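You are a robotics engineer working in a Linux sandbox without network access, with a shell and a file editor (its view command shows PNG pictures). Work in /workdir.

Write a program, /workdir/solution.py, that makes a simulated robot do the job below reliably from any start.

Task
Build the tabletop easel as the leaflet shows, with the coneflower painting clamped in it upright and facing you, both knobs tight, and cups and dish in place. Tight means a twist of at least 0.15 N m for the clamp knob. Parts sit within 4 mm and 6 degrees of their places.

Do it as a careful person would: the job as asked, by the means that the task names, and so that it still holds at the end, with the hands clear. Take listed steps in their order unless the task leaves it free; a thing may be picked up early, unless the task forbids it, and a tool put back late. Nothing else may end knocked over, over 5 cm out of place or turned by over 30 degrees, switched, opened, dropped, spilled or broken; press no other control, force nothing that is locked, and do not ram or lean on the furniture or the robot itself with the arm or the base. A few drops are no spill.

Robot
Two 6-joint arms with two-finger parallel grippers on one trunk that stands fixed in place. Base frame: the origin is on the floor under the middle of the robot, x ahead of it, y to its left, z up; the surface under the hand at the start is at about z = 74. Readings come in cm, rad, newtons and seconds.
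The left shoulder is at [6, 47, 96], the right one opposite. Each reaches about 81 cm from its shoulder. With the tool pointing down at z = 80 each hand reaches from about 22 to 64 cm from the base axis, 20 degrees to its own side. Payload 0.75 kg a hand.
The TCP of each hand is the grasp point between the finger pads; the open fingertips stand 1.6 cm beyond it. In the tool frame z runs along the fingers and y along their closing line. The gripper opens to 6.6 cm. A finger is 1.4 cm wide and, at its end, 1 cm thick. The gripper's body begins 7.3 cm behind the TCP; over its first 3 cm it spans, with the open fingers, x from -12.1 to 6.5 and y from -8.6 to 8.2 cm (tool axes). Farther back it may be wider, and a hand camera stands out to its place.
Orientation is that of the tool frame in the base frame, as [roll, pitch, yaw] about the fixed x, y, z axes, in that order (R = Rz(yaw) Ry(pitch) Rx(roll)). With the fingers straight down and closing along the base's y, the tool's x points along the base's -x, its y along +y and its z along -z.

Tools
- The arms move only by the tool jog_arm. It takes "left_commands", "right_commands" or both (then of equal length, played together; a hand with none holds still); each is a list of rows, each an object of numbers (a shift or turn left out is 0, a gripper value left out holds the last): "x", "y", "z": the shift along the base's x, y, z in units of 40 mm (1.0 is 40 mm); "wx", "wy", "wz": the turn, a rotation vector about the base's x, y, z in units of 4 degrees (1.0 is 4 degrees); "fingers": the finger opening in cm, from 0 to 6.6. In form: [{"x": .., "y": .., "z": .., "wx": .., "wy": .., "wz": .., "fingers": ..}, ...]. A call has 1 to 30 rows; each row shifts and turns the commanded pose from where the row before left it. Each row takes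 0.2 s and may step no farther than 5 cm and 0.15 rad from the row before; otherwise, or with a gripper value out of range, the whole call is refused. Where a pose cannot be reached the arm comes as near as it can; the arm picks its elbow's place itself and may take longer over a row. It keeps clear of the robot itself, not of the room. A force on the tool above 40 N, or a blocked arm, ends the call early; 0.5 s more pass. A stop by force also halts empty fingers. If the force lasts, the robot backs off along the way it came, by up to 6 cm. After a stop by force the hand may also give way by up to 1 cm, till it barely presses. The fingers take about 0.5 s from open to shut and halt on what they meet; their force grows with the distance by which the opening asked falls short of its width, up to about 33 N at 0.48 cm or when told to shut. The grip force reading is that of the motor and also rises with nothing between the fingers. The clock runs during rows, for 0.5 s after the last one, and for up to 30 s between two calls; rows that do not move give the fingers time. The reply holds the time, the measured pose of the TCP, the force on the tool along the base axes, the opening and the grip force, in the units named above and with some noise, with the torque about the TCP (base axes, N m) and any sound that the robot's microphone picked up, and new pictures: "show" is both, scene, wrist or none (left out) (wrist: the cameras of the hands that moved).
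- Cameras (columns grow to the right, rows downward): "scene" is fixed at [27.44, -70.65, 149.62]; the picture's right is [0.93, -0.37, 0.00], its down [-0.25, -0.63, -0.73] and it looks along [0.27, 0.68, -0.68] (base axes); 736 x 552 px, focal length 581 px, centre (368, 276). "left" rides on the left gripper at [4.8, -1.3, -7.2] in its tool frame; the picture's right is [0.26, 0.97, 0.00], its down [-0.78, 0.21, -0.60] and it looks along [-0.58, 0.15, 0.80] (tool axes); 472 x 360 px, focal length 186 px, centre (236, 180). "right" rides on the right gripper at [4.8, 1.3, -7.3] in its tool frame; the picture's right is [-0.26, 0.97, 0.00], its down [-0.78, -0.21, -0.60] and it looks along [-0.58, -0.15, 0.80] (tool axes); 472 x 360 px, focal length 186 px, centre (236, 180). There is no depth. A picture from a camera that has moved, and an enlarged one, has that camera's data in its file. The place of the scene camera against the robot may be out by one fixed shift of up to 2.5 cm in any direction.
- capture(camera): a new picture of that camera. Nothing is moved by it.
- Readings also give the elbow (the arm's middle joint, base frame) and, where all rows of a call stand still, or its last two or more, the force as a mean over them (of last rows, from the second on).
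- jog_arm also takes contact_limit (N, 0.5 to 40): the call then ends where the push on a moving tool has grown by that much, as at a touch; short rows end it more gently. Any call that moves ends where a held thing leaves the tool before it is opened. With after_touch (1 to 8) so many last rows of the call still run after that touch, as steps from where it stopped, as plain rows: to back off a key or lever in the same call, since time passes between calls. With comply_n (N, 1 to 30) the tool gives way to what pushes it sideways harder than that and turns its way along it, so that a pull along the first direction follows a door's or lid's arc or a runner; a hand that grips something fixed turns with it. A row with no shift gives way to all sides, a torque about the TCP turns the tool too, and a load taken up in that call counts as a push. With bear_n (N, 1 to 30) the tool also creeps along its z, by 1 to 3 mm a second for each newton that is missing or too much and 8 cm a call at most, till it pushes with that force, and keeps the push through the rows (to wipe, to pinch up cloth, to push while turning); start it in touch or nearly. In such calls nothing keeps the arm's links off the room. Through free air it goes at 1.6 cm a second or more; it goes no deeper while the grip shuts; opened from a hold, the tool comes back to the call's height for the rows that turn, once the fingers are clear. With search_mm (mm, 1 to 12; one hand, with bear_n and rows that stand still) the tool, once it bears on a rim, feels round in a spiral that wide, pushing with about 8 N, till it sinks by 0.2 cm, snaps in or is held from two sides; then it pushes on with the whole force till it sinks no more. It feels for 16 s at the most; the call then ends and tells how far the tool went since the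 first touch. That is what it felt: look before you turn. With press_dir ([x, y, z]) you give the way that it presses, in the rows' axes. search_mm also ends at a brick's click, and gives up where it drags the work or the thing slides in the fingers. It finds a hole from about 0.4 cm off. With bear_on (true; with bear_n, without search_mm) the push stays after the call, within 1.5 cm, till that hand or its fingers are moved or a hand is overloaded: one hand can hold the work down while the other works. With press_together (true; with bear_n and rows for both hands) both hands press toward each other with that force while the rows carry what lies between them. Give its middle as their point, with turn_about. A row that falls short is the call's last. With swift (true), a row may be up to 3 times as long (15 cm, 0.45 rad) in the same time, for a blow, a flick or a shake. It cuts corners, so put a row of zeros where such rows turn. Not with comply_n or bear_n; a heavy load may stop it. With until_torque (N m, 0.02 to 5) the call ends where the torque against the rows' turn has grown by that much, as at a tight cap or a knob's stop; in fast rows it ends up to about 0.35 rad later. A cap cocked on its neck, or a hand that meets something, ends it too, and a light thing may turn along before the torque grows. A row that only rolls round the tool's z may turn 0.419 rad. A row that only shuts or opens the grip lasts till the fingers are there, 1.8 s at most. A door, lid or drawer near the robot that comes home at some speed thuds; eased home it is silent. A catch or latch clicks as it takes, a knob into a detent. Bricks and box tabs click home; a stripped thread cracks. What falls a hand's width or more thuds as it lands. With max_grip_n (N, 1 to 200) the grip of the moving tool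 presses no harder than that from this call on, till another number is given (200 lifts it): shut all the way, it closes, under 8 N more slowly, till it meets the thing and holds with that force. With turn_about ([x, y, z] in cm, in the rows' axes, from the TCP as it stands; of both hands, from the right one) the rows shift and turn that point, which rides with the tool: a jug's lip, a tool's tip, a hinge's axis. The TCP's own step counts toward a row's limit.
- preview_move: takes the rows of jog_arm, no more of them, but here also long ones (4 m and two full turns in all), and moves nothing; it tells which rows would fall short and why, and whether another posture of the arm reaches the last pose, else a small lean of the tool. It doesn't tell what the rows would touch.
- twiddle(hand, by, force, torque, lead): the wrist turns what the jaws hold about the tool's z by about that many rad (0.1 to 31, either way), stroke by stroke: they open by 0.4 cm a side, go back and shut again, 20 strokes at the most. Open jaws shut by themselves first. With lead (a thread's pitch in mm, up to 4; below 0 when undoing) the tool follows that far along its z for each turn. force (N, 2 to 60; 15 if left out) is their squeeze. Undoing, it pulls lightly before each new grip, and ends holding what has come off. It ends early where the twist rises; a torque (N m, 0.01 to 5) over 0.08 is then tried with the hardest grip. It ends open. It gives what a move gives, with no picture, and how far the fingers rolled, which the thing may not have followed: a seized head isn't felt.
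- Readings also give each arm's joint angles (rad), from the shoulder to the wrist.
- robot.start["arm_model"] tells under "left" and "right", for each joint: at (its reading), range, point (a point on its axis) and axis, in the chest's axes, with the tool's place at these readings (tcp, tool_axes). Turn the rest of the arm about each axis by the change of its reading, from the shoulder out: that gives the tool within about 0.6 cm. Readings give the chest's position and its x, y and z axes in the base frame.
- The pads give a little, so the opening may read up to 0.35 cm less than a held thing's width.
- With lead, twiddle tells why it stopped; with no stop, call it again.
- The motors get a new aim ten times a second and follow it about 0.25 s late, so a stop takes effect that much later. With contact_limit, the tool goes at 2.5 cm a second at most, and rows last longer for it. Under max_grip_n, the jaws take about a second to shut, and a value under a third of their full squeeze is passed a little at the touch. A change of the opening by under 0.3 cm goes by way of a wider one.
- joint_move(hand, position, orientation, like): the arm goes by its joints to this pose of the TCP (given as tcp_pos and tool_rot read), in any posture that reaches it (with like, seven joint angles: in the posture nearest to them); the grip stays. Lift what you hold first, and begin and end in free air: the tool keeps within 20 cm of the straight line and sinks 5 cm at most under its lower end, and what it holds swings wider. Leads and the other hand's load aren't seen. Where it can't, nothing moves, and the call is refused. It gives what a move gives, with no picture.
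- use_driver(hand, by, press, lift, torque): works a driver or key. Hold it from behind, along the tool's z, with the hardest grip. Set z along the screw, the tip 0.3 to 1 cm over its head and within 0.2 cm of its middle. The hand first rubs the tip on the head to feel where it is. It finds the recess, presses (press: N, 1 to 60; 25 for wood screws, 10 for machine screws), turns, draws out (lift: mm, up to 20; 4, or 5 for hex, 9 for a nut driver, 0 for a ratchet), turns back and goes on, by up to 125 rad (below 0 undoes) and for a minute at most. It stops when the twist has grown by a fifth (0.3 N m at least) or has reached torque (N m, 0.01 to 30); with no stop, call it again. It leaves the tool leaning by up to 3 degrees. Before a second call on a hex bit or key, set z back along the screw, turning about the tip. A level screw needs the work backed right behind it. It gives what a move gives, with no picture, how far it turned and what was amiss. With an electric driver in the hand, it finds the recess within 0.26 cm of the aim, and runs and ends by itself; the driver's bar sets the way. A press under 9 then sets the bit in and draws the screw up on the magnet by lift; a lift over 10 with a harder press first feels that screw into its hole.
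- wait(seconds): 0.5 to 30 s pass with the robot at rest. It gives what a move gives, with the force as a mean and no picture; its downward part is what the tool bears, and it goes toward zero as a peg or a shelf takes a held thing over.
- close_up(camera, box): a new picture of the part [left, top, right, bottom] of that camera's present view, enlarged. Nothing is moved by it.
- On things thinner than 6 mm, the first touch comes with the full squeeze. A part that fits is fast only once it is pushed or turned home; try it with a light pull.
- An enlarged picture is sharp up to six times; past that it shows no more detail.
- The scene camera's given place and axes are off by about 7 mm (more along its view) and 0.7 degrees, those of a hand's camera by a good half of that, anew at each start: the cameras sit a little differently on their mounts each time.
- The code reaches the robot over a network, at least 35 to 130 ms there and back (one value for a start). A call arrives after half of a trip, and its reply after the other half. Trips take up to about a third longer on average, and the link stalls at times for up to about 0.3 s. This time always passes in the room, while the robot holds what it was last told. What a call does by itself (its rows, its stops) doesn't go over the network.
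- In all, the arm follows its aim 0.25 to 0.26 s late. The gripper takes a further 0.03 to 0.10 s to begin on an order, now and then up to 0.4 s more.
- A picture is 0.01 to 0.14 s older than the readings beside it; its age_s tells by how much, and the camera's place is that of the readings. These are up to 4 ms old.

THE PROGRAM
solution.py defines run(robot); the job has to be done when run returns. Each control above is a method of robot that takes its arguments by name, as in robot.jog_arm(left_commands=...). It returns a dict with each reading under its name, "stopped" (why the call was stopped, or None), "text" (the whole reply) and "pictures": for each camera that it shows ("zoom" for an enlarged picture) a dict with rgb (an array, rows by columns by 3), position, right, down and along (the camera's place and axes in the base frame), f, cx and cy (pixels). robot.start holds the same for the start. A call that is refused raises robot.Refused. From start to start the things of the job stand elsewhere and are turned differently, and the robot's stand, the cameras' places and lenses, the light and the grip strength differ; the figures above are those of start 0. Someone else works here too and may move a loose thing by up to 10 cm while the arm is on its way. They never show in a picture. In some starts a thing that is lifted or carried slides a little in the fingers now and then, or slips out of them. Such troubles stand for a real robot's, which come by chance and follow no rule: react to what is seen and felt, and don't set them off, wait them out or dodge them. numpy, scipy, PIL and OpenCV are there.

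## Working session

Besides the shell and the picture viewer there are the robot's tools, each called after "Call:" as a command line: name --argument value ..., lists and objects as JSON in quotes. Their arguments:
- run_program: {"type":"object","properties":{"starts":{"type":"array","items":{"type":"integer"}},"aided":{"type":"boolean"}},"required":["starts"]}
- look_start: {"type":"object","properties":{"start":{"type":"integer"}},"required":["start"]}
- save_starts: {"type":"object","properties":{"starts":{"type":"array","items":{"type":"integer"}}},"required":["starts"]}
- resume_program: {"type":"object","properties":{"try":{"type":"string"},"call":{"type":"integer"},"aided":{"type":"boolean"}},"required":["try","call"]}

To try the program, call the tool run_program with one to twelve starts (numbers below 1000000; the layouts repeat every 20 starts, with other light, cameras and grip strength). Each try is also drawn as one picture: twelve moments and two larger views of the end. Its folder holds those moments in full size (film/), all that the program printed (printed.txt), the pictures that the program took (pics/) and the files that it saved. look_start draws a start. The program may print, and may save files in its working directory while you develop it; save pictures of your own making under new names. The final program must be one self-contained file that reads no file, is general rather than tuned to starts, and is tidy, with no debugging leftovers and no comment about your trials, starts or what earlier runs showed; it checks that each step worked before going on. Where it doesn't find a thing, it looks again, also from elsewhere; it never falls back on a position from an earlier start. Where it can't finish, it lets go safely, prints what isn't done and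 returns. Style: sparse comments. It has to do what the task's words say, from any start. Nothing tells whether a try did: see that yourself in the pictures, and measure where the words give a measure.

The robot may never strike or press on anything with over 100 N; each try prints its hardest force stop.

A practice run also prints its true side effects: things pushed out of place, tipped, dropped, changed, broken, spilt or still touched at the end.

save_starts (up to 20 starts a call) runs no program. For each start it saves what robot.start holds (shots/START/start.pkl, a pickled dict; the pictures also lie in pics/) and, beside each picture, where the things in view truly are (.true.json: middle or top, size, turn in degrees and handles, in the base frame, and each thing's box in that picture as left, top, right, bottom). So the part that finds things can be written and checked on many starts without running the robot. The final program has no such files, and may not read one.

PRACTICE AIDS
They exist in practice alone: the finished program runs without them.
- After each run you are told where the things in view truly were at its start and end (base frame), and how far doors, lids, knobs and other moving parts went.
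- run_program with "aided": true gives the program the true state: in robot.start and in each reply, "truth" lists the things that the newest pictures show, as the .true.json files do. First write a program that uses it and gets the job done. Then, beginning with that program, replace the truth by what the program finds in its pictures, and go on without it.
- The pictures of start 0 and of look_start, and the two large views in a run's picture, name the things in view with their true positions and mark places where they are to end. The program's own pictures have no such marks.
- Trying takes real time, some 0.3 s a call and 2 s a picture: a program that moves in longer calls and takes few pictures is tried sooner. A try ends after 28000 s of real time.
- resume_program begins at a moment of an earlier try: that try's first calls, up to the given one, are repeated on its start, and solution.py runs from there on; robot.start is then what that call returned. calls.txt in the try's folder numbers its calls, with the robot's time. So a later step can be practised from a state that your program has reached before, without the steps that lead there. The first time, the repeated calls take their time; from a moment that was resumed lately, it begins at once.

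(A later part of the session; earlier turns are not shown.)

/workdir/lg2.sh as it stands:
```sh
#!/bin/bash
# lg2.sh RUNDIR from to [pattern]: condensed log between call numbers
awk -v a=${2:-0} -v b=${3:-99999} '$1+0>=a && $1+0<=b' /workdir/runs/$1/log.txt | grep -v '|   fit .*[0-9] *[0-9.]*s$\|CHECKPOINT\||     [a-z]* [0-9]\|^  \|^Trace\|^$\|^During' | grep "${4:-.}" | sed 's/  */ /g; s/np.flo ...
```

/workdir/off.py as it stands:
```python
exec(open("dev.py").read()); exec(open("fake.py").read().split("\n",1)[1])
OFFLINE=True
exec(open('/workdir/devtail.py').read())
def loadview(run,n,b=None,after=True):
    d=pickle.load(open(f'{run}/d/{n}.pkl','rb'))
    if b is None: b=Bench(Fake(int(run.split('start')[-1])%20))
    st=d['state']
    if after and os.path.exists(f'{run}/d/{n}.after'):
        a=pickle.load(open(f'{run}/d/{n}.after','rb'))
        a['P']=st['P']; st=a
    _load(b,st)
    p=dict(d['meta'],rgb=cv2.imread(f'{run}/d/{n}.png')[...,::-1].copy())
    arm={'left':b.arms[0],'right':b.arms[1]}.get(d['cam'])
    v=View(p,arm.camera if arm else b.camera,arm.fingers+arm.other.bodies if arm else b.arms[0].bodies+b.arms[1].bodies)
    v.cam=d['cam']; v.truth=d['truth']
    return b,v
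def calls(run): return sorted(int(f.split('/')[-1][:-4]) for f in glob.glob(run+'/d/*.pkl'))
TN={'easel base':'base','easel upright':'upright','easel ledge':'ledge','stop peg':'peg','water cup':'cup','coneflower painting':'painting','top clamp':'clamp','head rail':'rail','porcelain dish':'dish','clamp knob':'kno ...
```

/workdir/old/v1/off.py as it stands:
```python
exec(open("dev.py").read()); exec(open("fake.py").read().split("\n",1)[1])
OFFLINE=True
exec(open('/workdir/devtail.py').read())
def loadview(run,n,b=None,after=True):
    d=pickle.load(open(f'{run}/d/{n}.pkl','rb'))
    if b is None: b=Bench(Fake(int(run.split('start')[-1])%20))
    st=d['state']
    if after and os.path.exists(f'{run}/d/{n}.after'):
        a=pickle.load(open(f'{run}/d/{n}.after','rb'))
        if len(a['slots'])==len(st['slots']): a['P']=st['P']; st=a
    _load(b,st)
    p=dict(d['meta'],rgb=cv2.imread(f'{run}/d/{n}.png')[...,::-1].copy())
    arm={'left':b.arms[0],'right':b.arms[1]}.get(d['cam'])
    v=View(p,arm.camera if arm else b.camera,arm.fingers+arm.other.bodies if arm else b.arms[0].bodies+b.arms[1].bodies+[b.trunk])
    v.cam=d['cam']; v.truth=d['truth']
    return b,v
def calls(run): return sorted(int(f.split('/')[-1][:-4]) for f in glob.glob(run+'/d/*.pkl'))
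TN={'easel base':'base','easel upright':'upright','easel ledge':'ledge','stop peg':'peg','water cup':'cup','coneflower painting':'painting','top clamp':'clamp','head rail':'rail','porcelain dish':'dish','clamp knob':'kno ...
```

```bash
cd /workdir; cp -r src bak/src_028; for s in 4 7 9 13 11 1 14 8 19 39; do echo "== $s"; W=150 ./lg2.sh 028_start$s 0 9999 "MISHAP\|STOP\|SOUND\|CAPPED" | cut -c1-150; done; du -sh runs/028*/d | head -3
```

```text
== 4
1110 2120| STOP stopped in row 8 (right hand): the force on the tool passed its limit at 40 N (the readings are from after the stop); the commanded po
1110 2120| MISHAP stopped in row 8 (right hand): the force on the tool passed its limit at 40 N (the readings are from after the stop); the commanded 
1149 2184| STOP stopped in row 6 (right hand): the force on the tool passed its limit at 40 N (the readings are from after the stop); the commanded po
1149 2184| MISHAP stopped in row 6 (right hand): the force on the tool passed its limit at 40 N (the readings are from after the stop); the commanded 
== 7
== 9
591 811| MISHAP the knob is not on its stud
755 1190| MISHAP the base cannot be made to face the robot
763 1203| STOP stopped in row 19 (left hand): the force on the tool passed its limit at 50 N (the readings are from after the stop); the commanded pos
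763 1203| SOUND heard: thud, thud
763 1203| MISHAP stopped in row 19 (left hand): the force on the tool passed its limit at 50 N (the readings are from after the stop); the commanded p
764 1204| SOUND heard: thud
1039 2045| MISHAP the base cannot be made to face the robot
1304 2770| MISHAP the base cannot be made to face the robot
1496 3300| CAPPED
== 13
1531 2766| STOP stopped in row 5 (right hand): the force on the tool passed its limit at 40 N (the readings are from after the stop); the commanded po
1531 2766| MISHAP stopped in row 5 (right hand): the force on the tool passed its limit at 40 N (the readings are from after the stop); the commanded 
1562 2816| STOP stopped in row 5 (right hand): the force on the tool passed its limit at 40 N (the readings are from after the stop); the commanded po
1562 2816| MISHAP stopped in row 5 (right hand): the force on the tool passed its limit at 40 N (the readings are from after the stop); the commanded 
1653 2919| STOP stopped in row 5 (right hand): the force on the tool passed its limit at 40 N (the readings are from after the stop); the commanded po
1653 2919| MISHAP stopped in row 5 (right hand): the force on the tool passed its limit at 40 N (the readings are from after the stop); the commanded 
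1683 2967| STOP stopped in row 3 (right hand): the force on the tool passed its limit at 40 N (the readings are from after the stop); the commanded po
1683 2967| MISHAP stopped in row 3 (right hand): the force on the tool passed its limit at 40 N (the readings are from after the stop); the commanded 
1780 3081| STOP stopped in row 6 (right hand): the force on the tool passed its limit at 40 N (the readings are from after the stop); the commanded po
1780 3081| MISHAP stopped in row 6 (right hand): the force on the tool passed its limit at 40 N (the readings are from after the stop); the commanded 
== 11
1266 2372| STOP stopped in row 6 (right hand): the force on the tool passed its limit at 43 N (the readings are from after the stop); the commanded po
1266 2372| MISHAP stopped in row 6 (right hand): the force on the tool passed its limit at 43 N (the readings are from after the stop); the commanded 
1333 2481| STOP stopped in row 8 (right hand): the force on the tool passed its limit at 40 N (the readings are from after the stop); the commanded po
1333 2481| MISHAP stopped in row 8 (right hand): the force on the tool passed its limit at 40 N (the readings are from after the stop); the commanded 
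== 1
2 8| STOP stopped in row 16 (left hand): the force on the tool passed its limit at 40 N (the readings are from after the stop); the commanded pose is 
2 8| MISHAP stopped in row 16 (left hand): the force on the tool passed its limit at 40 N (the readings are from after the stop); the commanded pose i
6 13| STOP stopped in row 5 (left hand): the arm was blocked (hand on something outside); the commanded pose is now the measured one
6 13| MISHAP stopped in row 5 (left hand): the arm was blocked (hand on something outside); the commanded pose is now the measured one
589 878| MISHAP the painting was not gripped
674 989| MISHAP the painting was not gripped
794 1144| MISHAP the painting was not gripped
879 1255| MISHAP the painting was not gripped
977 1378| MISHAP the painting was not gripped
977 1378| CAPPED
== 14
1371 2648| MISHAP the cup has gone
1420 2742| STOP stopped in row 10 (left hand): the held thing left the tool; the commanded pose is now the measured one
1420 2742| MISHAP stopped in row 10 (left hand): the held thing left the tool; the commanded pose is now the measured one
== 8
1451 2848| STOP stopped in row 11 (left hand): the held thing left the tool; the commanded pose is now the measured one
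1451 2848| MISHAP stopped in row 11 (left hand): the held thing left the tool; the commanded pose is now the measured one
== 19
43 104| MISHAP the painting can be neither gripped nor pushed
53 130| MISHAP the painting can be neither gripped nor pushed
63 157| MISHAP the painting can be neither gripped nor pushed
73 182| MISHAP the painting can be neither gripped nor pushed
83 206| MISHAP the painting can be neither gripped nor pushed
93 233| MISHAP the painting can be neither gripped nor pushed
103 267| MISHAP the painting can be neither gripped nor pushed
103 267| CAPPED
== 39
45 103| MISHAP the painting can be neither gripped nor pushed
58 138| MISHAP the painting can be neither gripped nor pushed
71 174| MISHAP the painting can be neither gripped nor pushed
84 208| MISHAP the painting can be neither gripped nor pushed
96 240| MISHAP the painting can be neither gripped nor pushed
108 284| MISHAP the painting can be neither gripped nor pushed
121 333| MISHAP the painting can be neither gripped nor pushed
121 333| CAPPED
267M	runs/028_start1/d
349M	runs/028_start11/d
404M	runs/028_start13/d
```

```bash
cd /workdir; W=190 ./lg2.sh 028_start9 545 770 | grep -v "trace\|rehold" | head -90
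```

```text
546 751| REST rail [ 0.09 -0.06 -0.02 0.26 0.08 -0.23]
548 751| EASEL 0.76 [-5.27 0.4 ] 0.1
548 751| STEP knob 1
548 751| PLAN knob [('3.9', 'l', 'NoneType'), ('inf', 'r', 'NoneType')]
548 751| hold left [0. 0. 1.05] z [ 0.71 0. -0.71] y [0. 1. 0.] q [-0.48 0.87 1.26 -0.64 0.37 0.79]
560 774| closing, off by [-0.02 -0.02 0.02] [ 0.8 -0.6 -3.8]
561 775| gap 2.44 for 2.68
564 778| PLAN knob [('0.9', 'l', 'NoneType')]
564 778| hold left [ 0.01 -0.02 1.04] z [ 0.71 -0. -0.7 ] y [0. 1. 0.] q [-0.5 1.11 0.86 -0.37 0.51 0.48]
571 789| sight 3 off [-0.03 0.18 2.3 ] [-0.58 -0.12 0.89]
576 793| sight 3 off [0.08 0.02 0.65] [-0.1 -0.36 -0.13]
581 797| sight 3 off [-0.05 0.05 0.31] [-0.18 -0.08 0.7 ]
588 805| EASEL 0.70 0.70 0.63 [-5.4 0.41] 0.5
590 805| sight 3 off [-0.31 -0.78 0.08] [ -1.8 0.12 -60.07]
590 805| on stud [-0.31 -0.78 0.73 -0.03 0. -1.05] [-6.1 1.6 1.8]
591 811| MISHAP the knob is not on its stud
601 824| EASEL 0.26 0.24 0.21 [-5.41 0.42] 0.4
755 1190| MISHAP the base cannot be made to face the robot
762 1192| PLAN knob [('7.7', 'l', 'Spot'), ('8.6', 'l', 'Spot'), ('8.8', 'l', 'Spot')]
762 1192| hold left [-0.18 0.28 1.19] z [ 0.31 -0.6 -0.73] y [0.89 0.46 0. ] q [ 0.01 -1. 2.15 0. 1.31 0.01]
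763 1203| STOP stopped in row 19 (left hand): the force on the tool passed its limit at 50 N (the readings are from after the stop); the commanded pose is now the measured one
763 1203| SOUND heard: thud, thud
763 1203| MISHAP stopped in row 19 (left hand): the force on the tool passed its limit at 50 N (the readings are from after the stop); the commanded pose is now the measured one
764 1204| SOUND heard: thud
```

```bash
cd /workdir; awk '$1>=580 && $1<=603' runs/028_start9/moves.txt | cut -c1-220; awk '$1+0>=581 && $1+0<=602' runs/028_start9/log.txt | cut -c1-150; ls runs/028_start9/d | grep png | sed 's/.png//' | sort -n | awk '$1>=578 && $1<=610' | tr '\n' ' '
```

```text
582 jog_arm ('l', [-0.48, 0.27, 1.44, -0.55, 1.04, 0.67], [-0.48, 0.27, 1.45, -0.56, 1.02, 0.68], [3.1, 0.4, 8.3], 2.44) 
583 jog_arm ('l', [-0.37, 0.89, 0.46, -0.9, 2.01, 1.33], [-0.37, 0.89, 0.46, -0.9, 2.01, 1.34], [-6.1, 1.6, 1.8], 2.43) 
591 jog_arm ('l', [-0.37, 0.92, 0.41, -0.91, 2.03, 1.31], [-0.36, 0.93, 0.34, -0.93, 2.05, 1.27], [-8.4, 2.7, -4.2], 2.43) 
592 jog_arm ('l', [-0.37, 0.92, 0.41, -0.91, 2.03, 1.31], [-0.36, 0.93, 0.34, -0.93, 2.05, 1.27], [-9.0, 2.6, -4.2], 2.43) 
593 jog_arm ('r', [0.91, 0.41, 1.2, 0.27, 0.6, -0.42], [0.91, 0.4, 1.19, 0.28, 0.6, -0.43], [-1.0, -2.3, -0.1], 6.59) 
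594 jog_arm ('l', [0.01, -0.99, 2.14, -0.0, 1.32, -0.0], [0.0, -1.01, 2.15, 0.0, 1.29, -0.0], [4.6, 0.6, 1.4], 2.43) 
595 jog_arm ('r', [-0.3, -1.11, 2.49, 0.01, 0.51, -0.01], [-0.3, -1.11, 2.5, -0.0, 0.49, 0.0], [1.0, -0.8, 4.9], 6.59) 
581 797|   fit [579, 580, 581] many 0.82 n702 moved 0.02 0.9  0.37s
581 797|    sight 3 off [-0.05  0.05  0.31] [-0.18 -0.08  0.7 ]
586 805|   fit [584, 585, 586] many 0.49 n693 moved 0.00 0.0 REJECT 0.33s
588 805|   fit [587, 588] many 0.70 n1270 moved 0.14 0.3  0.53s
588 805|   fit [587, 588] many 0.71 n1277 moved 0.14 0.4  0.89s
588 805|   fit [587, 588] many 0.69 n1276 moved 0.14 0.3  1.15s
588 805|    EASEL 0.70 0.70 0.63 [-5.4   0.41] 0.5
590 805|   fit [589, 590] knob 0.71 n135 moved 0.08 0.3  0.32s
590 805|   fit [584, 585, 586] many 0.70 n726 moved 0.29 2.3  0.61s
590 805|    sight 3 off [-0.31 -0.78  0.08] [ -1.8    0.12 -60.07]
590 805|    on stud [-0.31 -0.78  0.73 -0.03  0.   -1.05] [-6.1  1.6  1.8]
591 811| MISHAP the knob is not on its stud
600 824|   fit [596] many 0.49 n864 moved 0.01 0.0  0.13s
600 824|   fit [597] many 0.32 n1330 moved 0.00 0.0 REJECT 0.20s
600 824|   fit [598] many 0.36 n1409 moved 0.00 0.0  0.20s
600 824|   fit [599] many 0.53 n967 moved 0.00 0.0  0.14s
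600 824|   fit [600] many 0.86 n98 moved 0.00 0.0  0.05s
600 824|   fit [596, 597, 598, 599, 600] dish 0.86 n291 moved 0.01 0.1  0.05s
600 824|   fit [596, 597, 598, 599, 600] cup 0.80 n125 moved 0.02 0.4  0.04s
600 824|   fit [596, 597, 598, 599, 600] cup 0.81 n77 moved 0.01 0.0  0.03s
600 824|   fit [596, 597, 598, 599, 600] knob 1.00 n28 moved 0.02 0.3  0.05s
601 824|   fit [601] many 0.26 n1280 moved 0.35 0.6  0.39s
601 824|   fit [601] many 0.26 n1279 moved 0.38 0.6  0.67s
601 824|   fit [601] many 0.27 n1284 moved 0.34 0.8  0.73s
601 824|    EASEL 0.26 0.24 0.21 [-5.41  0.42] 0.4
579 580 581 584 585 586 587 588 589 590 596 597 598 599 600 601 602 603 604 605 606 608 609 610 
```

```bash
cd /workdir; cat show.py | head -40; python show.py 028_start9 4 0.66 579 580 581 584 585 586 587 588 589 590 597 601
```

```text
exec(open("off.py").read())
# show.py run cols scale calls... : pictures with fitted outlines
run=sorted(glob.glob('runs/'+sys.argv[1]+'*'))[0]; ims=[]
for n in sys.argv[4:]:
    raw=n.endswith('r'); b,v=loadview(run,int(n.rstrip('rb')),after=not n.endswith('b'))
    im=draw(v,[] if raw else b.parts,b.blockers(),gap=4); cv2.putText(im,n,(3,16),0,.6,(0,255,255),2); ims.append(cv2.resize(im,(472,360),interpolation=cv2.INTER_AREA) if float(sys.argv[3])<=1 else im)
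cv2.imwrite('v/a.png',mont(ims,int(sys.argv[2]),min(float(sys.argv[3]),1)))
```

View /workdir/v/a.png

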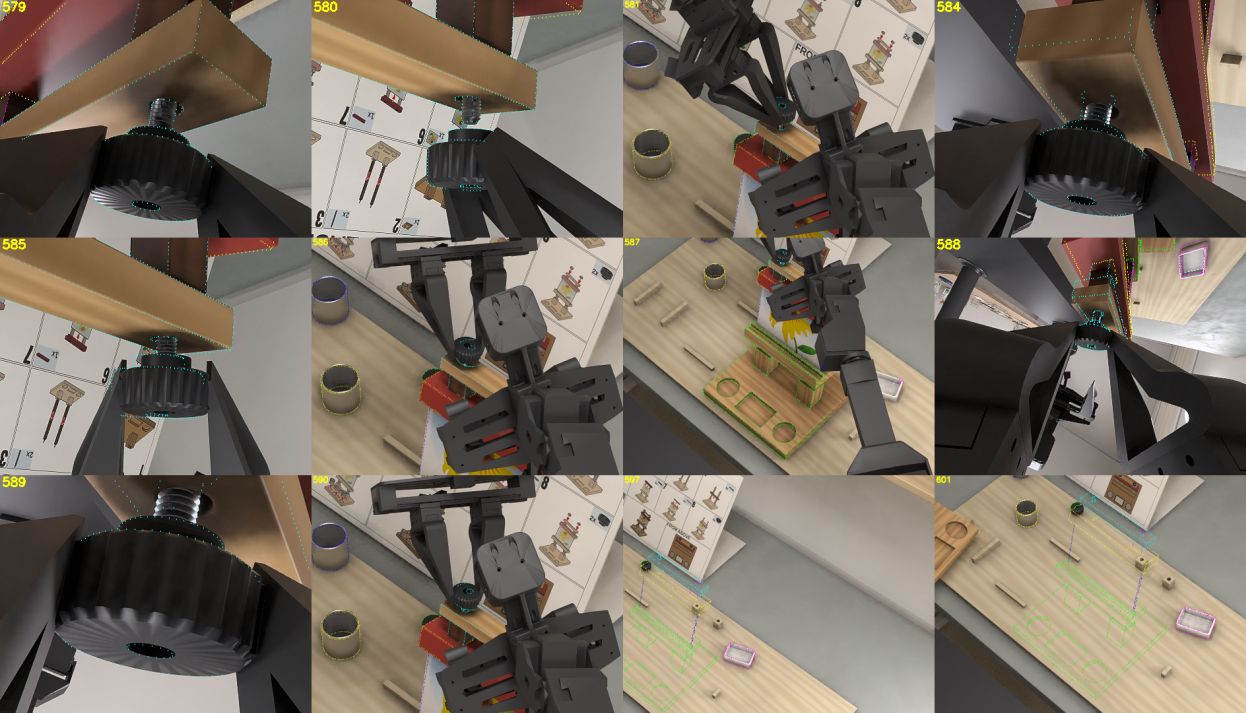

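```bash
cd /workdir; W=170 ./lg2.sh 028_start4 1075 1260 | grep -v "trace\|rehold" | head -90
```

```text
1081 2083| closing, off by [ 0.01 -0.03 0.12] [-2.5 0.2 -4.5]
1082 2084| gap 0.19 for 0.30
1085 2086| PLAN dish [('1.0', 'r', 'NoneType')]
1085 2086| hold right [2.07 0.02 1.39] z [ 0. 0.01 -1. ] y [ 1. -0. 0.] q [ 0.47 0.74 1.31 0.03 1.12 -0.34]
1090 2096| sight 2 off [ 0.06 -0.01 2.41] [ 0.34 -0.36 0.19]
1098 2107| sight 2 off [-0.43 -0.02 1.56] [-8.2 8.25 0.17]
1106 2117| place share 0.47 397
1107 2117| EASEL 0.80 [-4.92 0.48] 0.4
1109 2117| sight 2 off [-0.53 0.02 1.52] [-7.21 8.29 1.23]
1110 2120| STOP stopped in row 8 (right hand): the force on the tool passed its limit at 40 N (the readings are from after the stop); the commanded pose is now the measur
1110 2120| MISHAP stopped in row 8 (right hand): the force on the tool passed its limit at 40 N (the readings are from after the stop); the commanded pose is now the meas
1124 2143| EASEL 0.84 [-4.86 0.5 ] 0.3
1124 2143| STEP dish 0
1124 2143| PLAN dish [('1.3', 'r', 'NoneType')]
1124 2143| hold right [-2.05 -0.02 1.27] z [-0. -0.03 -1. ] y [-1. 0. 0.] q [-1.53 -1.01 2.14 -0.05 1.31 0.04]
1132 2162| sight 3 off [-0.08 0.18 2.02] [-1.13 -0.51 0. ]
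1140 2172| sight 2 off [-0.55 -0.09 1.58] [-8.47 8.74 0.87]
1148 2182| sight 2 off [-0.45 0.07 1.44] [-8.06 8.23 -0.11]
1149 2184| STOP stopped in row 6 (right hand): the force on the tool passed its limit at 40 N (the readings are from after the stop); the commanded pose is now the measur
1149 2184| MISHAP stopped in row 6 (right hand): the force on the tool passed its limit at 40 N (the readings are from after the stop); the commanded pose is now the meas
1159 2204| PLAN dish [('7.2', 'r', 'Spot'), ('7.2', 'r', 'Spot'), ('7.3', 'r', 'Spot')]
1159 2204| hold right [-2.06 -0. 1.35] z [-0.01 -0.01 -1. ] y [-1. 0. 0.01] q [-1.54 -1.01 2.14 -0.04 1.31 0.04]
1175 2237| EASEL 0.78 [-4.81 0.52] 0.3
1178 2237| CHECK upright 0.61 [-0.01 -0.01 -0.17 0.04 0.29 1.19]
1181 2237| CHECK upright 0.72 [-0.04 0.03 0.01 -0.15 0.37 0.86]
1184 2237| CHECK peg 0.87 [ 0. 0.03 0.08 -0.4 -2.37 0.58]
1187 2237| CHECK peg 0.83 [-0.13 -0. 0.11 -2.63 -3.57 0.55]
1190 2237| CHECK ledge 0.69 [ 0.15 0.04 0.02 -0.1 -5.43 -0.11]
1193 2237| CHECK painting 0.79 [ 0.13 0.17 0.08 -0.08 3.49 0.03]
1196 2237| CHECK clamp 0.82 [-0.02 0.02 -0.11 0.01 3.29 -0.02]
1199 2237| CHECK rail 0.77 [ 0.03 0. -0.1 0.04 -0.29 -0.78]
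1202 2237| CHECK knob 0.74 [ -0.01 0.01 0. 1.21 -0.54 -57.35]
1205 2237| CHECK knob 0.80 [ 0.04 0.01 -0.03 0.1 -1.96 -31.3 ]
1216 2265| EASEL 0.86 [-4.83 0.53] 0.3
1216 2265| STEP dish 0
1216 2265| PLAN dish [('2.2', 'r', 'NoneType'), ('inf', 'l', 'NoneType')]
1216 2265| hold right [2.05 0. 1.5 ] z [ 0. -0. -1.] y [1. 0. 0.] q [ 0.7 0.28 1.96 0.05 0.92 -0.12]
1228 2286| closing, off by [0.09 0.03 0.09] [ 0.2 0. -8.2]
1229 2287| gap 0.18 for 0.30
1232 2289| PLAN dish [('0.9', 'r', 'NoneType')]
1232 2289| hold right [2.06 0.11 1.42] z [-0. 0.02 -1. ] y [ 1. -0. -0.] q [ 0.71 0.37 1.99 0.03 0.81 -0.1 ]
1239 2301| sight 3 off [-0.02 0.02 2.05] [-0.74 -0.1 0.08]
1242 2304| sight 2 off [-0.34 -0.17 1.58] [-8.51 8.29 0.03]
1250 2314| sight 2 off [-0.33 -0.04 1.44] [-8.28 8.05 -0.14]
1251 2320| entered to -0.07 [0.29 0.83] [ 3.6 10.1 14.7]
```

```bash
cd /workdir; python show.py 028_start4 4 0.66 1089 1090 1097 1098 1105 1106 1108 1109 1147 1148 1249 1250; W=150 ./lg2.sh 028_start4 1251 1300 | head -12; for s in 7 13 11 14 8; do echo == $s; a=$(grep -m1 "STEP dish" runs/028_start$s/log.txt | cut -d' ' -f1); W=110 ./lg2.sh 028_start$s $a 9999 "hold \|entered\|MISHAP\|REST\|STEP" | awk '/STEP cup/{exit}1' | sed 's/q \[.*//; s/MISHAP.*/MISHAP/' | uniq| grep -v STEP | head -40; done
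```

```text
1251 2320| entered to -0.07 [0.29 0.83] [ 3.6 10.1 14.7]
1261 2333| place share 0.42 861
1263 2333| EASEL 0.80 [-4.53 0.6 ] 1.1
1265 2333| sight 3 off [-0.16 0.16 1.39] [ 8.95 -8.3 -0.36]
1272 2342| sight 3 off [0.23 0.27 1.03] [ 8.46 -8.47 0.3 ]
1273 2347| entered to 0.61 [-0.01 -0.03] [ -8.7 -14.3 3.2]
1278 2351| REST dish [ 0.01 -0.06 0.06 -0.23 -0.67 0.08]
1280 2351| EASEL 0.78 [-4.56 0.56] 1.3
1280 2351| STEP cup 1
1280 2351| PLAN cup [('2.0', 'l', 'NoneType'), ('inf', 'r', 'NoneType')]
1280 2351| hold left [0. 0. 2.5] z [-0.71 0. -0.71] y [ 0. -1. -0.] q [-0.38 0.76 1.22 -0.33 0.68 0.08]
1294 2384| closing, off by [0.02 0.01 0.07] [-0.9 0.9 -4.9]
== 7
1011 1905| hold right [2.05 0. 1.5 ] z [ 0. -0.5 -0.87] y [1. 0. 0.] 
1029 1938| hold right [2.05 0.06 1.29] z [-0. -0.5 -0.87] y [ 1. -0. -0.] 
1041 1956| hold right [-0. -3.15 1.5 ] z [ 0.26 -0. -0.97] y [-0. -1. 0.] 
1054 1972| hold right [ 0. -3.17 1.38] z [ 0.26 -0. -0.96] y [ 0. -1. 0.] 
1072 2002| entered to 0.54 [0.07 0.01] [ -6.4 -15.1 4.4]
1076 2005| REST dish [ 0.06 0.02 0.12 -0.65 0.27 0.02]
== 13
1490 2694| hold right [-2.05 0. 1.5 ] z [ 0. 0. -1.] y [-1. 0. 0.] 
1504 2721| hold right [-2.05 0.06 1.29] z [-0. -0.01 -1. ] y [-1. 0. 0.] 
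1531 2766| MISHAP
1543 2778| hold right [-2.05 0.08 1.38] z [-0.01 0. -1. ] y [-1. 0. 0.01] 
1562 2816| MISHAP
1572 2829| hold right [-2.06 0.06 1.4 ] z [-0.01 0. -1. ] y [-1. 0. 0.01] 
1628 2877| hold right [-2.05 0. 1.5 ] z [ 0. 0. -1.] y [-1. 0. 0.] 
1637 2893| hold right [-2.05 0.02 1.23] z [-0. -0.01 -1. ] y [-1. 0. 0.] 
1653 2919| MISHAP
1665 2933| hold right [-2.06 -0. 1.35] z [-0.01 0. -1. ] y [-1. 0. 0.01] 
1683 2967| MISHAP
1693 2980| hold right [-2.07 0. 1.33] z [-0.01 0. -1. ] y [-1. 0. 0.01] 
1748 3029| hold right [-2.05 0. 1.5 ] z [ 0. 0. -1.] y [-1. 0. 0.] 
1757 3046| hold right [-2.05 0.01 1.32] z [-0. -0.01 -1. ] y [-1. 0. 0.] 
1780 3081| MISHAP
1792 3094| hold right [-2.06 -0.01 1.44] z [-0. -0. -1.] y [-1. 0. 0.] 
1808 3125| entered to 0.53 [0.06 0.03] [ -8.6 -11.3 3.5]
1812 3129| REST dish [ 0.09 -0.02 0.07 0.23 -1.88 0.21]
== 11
1225 2301| hold right [2.05 0. 1.5 ] z [ 0. -0. -1.] y [1. 0. 0.] 
1242 2331| hold right [ 2.06 -0.06 1.17] z [-0. 0.01 -1. ] y [ 1. 0. -0.] 
1266 2372| MISHAP
1278 2392| hold right [-2.07 0.05 1.28] z [-0. -0. -1.] y [-1. 0. 0.] 
1307 2450| entered to -0.01 [0.62 0.64] [ 2.3 11.6 14.8]
1333 2481| MISHAP
1344 2503| hold right [-2.04 0.07 1.27] z [-0.01 0. -1. ] y [-1. 0. 0.01] 
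1402 2557| hold right [2.05 0. 1.5 ] z [ 0. -0. -1.] y [1. 0. 0.] 
1417 2584| hold right [ 2.07 -0.07 1.42] z [-0. 0.01 -1. ] y [ 1. -0. -0.] 
1438 2614| entered to 0.64 [-0.08 0.02] [ -8.8 -14.6 3.3]
1443 2617| REST dish [-0.03 0.03 0.04 -0. -0.87 -0. ]
== 14
1276 2480| hold right [ 0. -2. 1.3] z [ 0. 0.71 -0.71] y [-1. -0. -0.] 
1290 2502| hold right [-0.05 -1.87 1.11] z [-0.01 0.71 -0.71] y [-1. -0. 0.] 
1301 2519| hold right [2.05 0. 1.5 ] z [ 0. -0. -1.] y [1. 0. 0.] 
1311 2534| hold right [ 2.06 -0.05 1.34] z [ 0. 0.01 -1. ] y [1. 0. 0.] 
1323 2552| entered to 0.53 [0.03 0.1 ] [-0.3 0.4 9.6]
1326 2555| REST dish [ 0.05 0.12 0.15 0.46 -0.4 0.18]
== 8
1399 2756| hold right [0. 3.15 1.5 ] z [-0.26 0. -0.97] y [0. 1. 0.] 
1413 2787| hold right [0.01 3.15 1.31] z [-0.27 0. -0.96] y [-0. 1. 0.] 
1428 2809| entered to 0.50 [0.15 0.18] [ 5.3 11.9 -0.6]
1433 2814| REST dish [ 0.08 0.11 0.05 0.35 -0.32 0.28]
```

View /workdir/v/a.png

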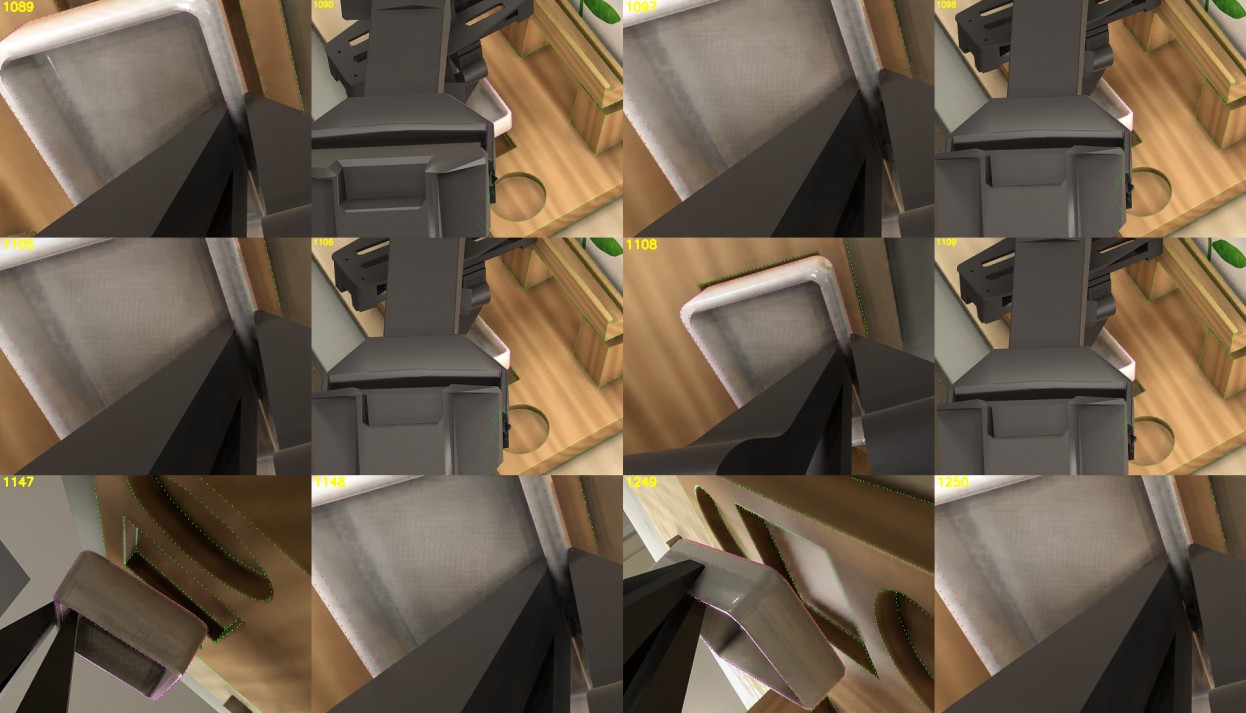

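```bash
cd /workdir && wc src/*.py && df -h . | tail -1
```

```text
   353   1734  13552 src/a_geom.py
    95    778   5653 src/b_parts.py
   223   1600  12233 src/c_vision.py
   182   1387  11510 src/d_find.py
   323   2130  16921 src/e_arm.py
   267   1583  14094 src/f_bench.py
   810   5643  45982 src/g_handling.py
   453   2420  23087 src/h_build.py
    11     54    405 src/x_run.py
  2717  17329 143437 total
[ctx8] x_run.py recreated; bak/ has src backups; mock.py RUN = kinematic smoke test (no vision). exp7.py = painting pick experiment
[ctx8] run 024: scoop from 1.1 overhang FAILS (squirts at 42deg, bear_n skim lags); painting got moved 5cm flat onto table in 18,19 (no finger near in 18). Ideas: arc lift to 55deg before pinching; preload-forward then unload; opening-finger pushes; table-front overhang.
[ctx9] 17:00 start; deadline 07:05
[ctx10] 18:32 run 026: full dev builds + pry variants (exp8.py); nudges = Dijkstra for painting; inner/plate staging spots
/dev/vda        252G  7.1G   75G   9% /
```

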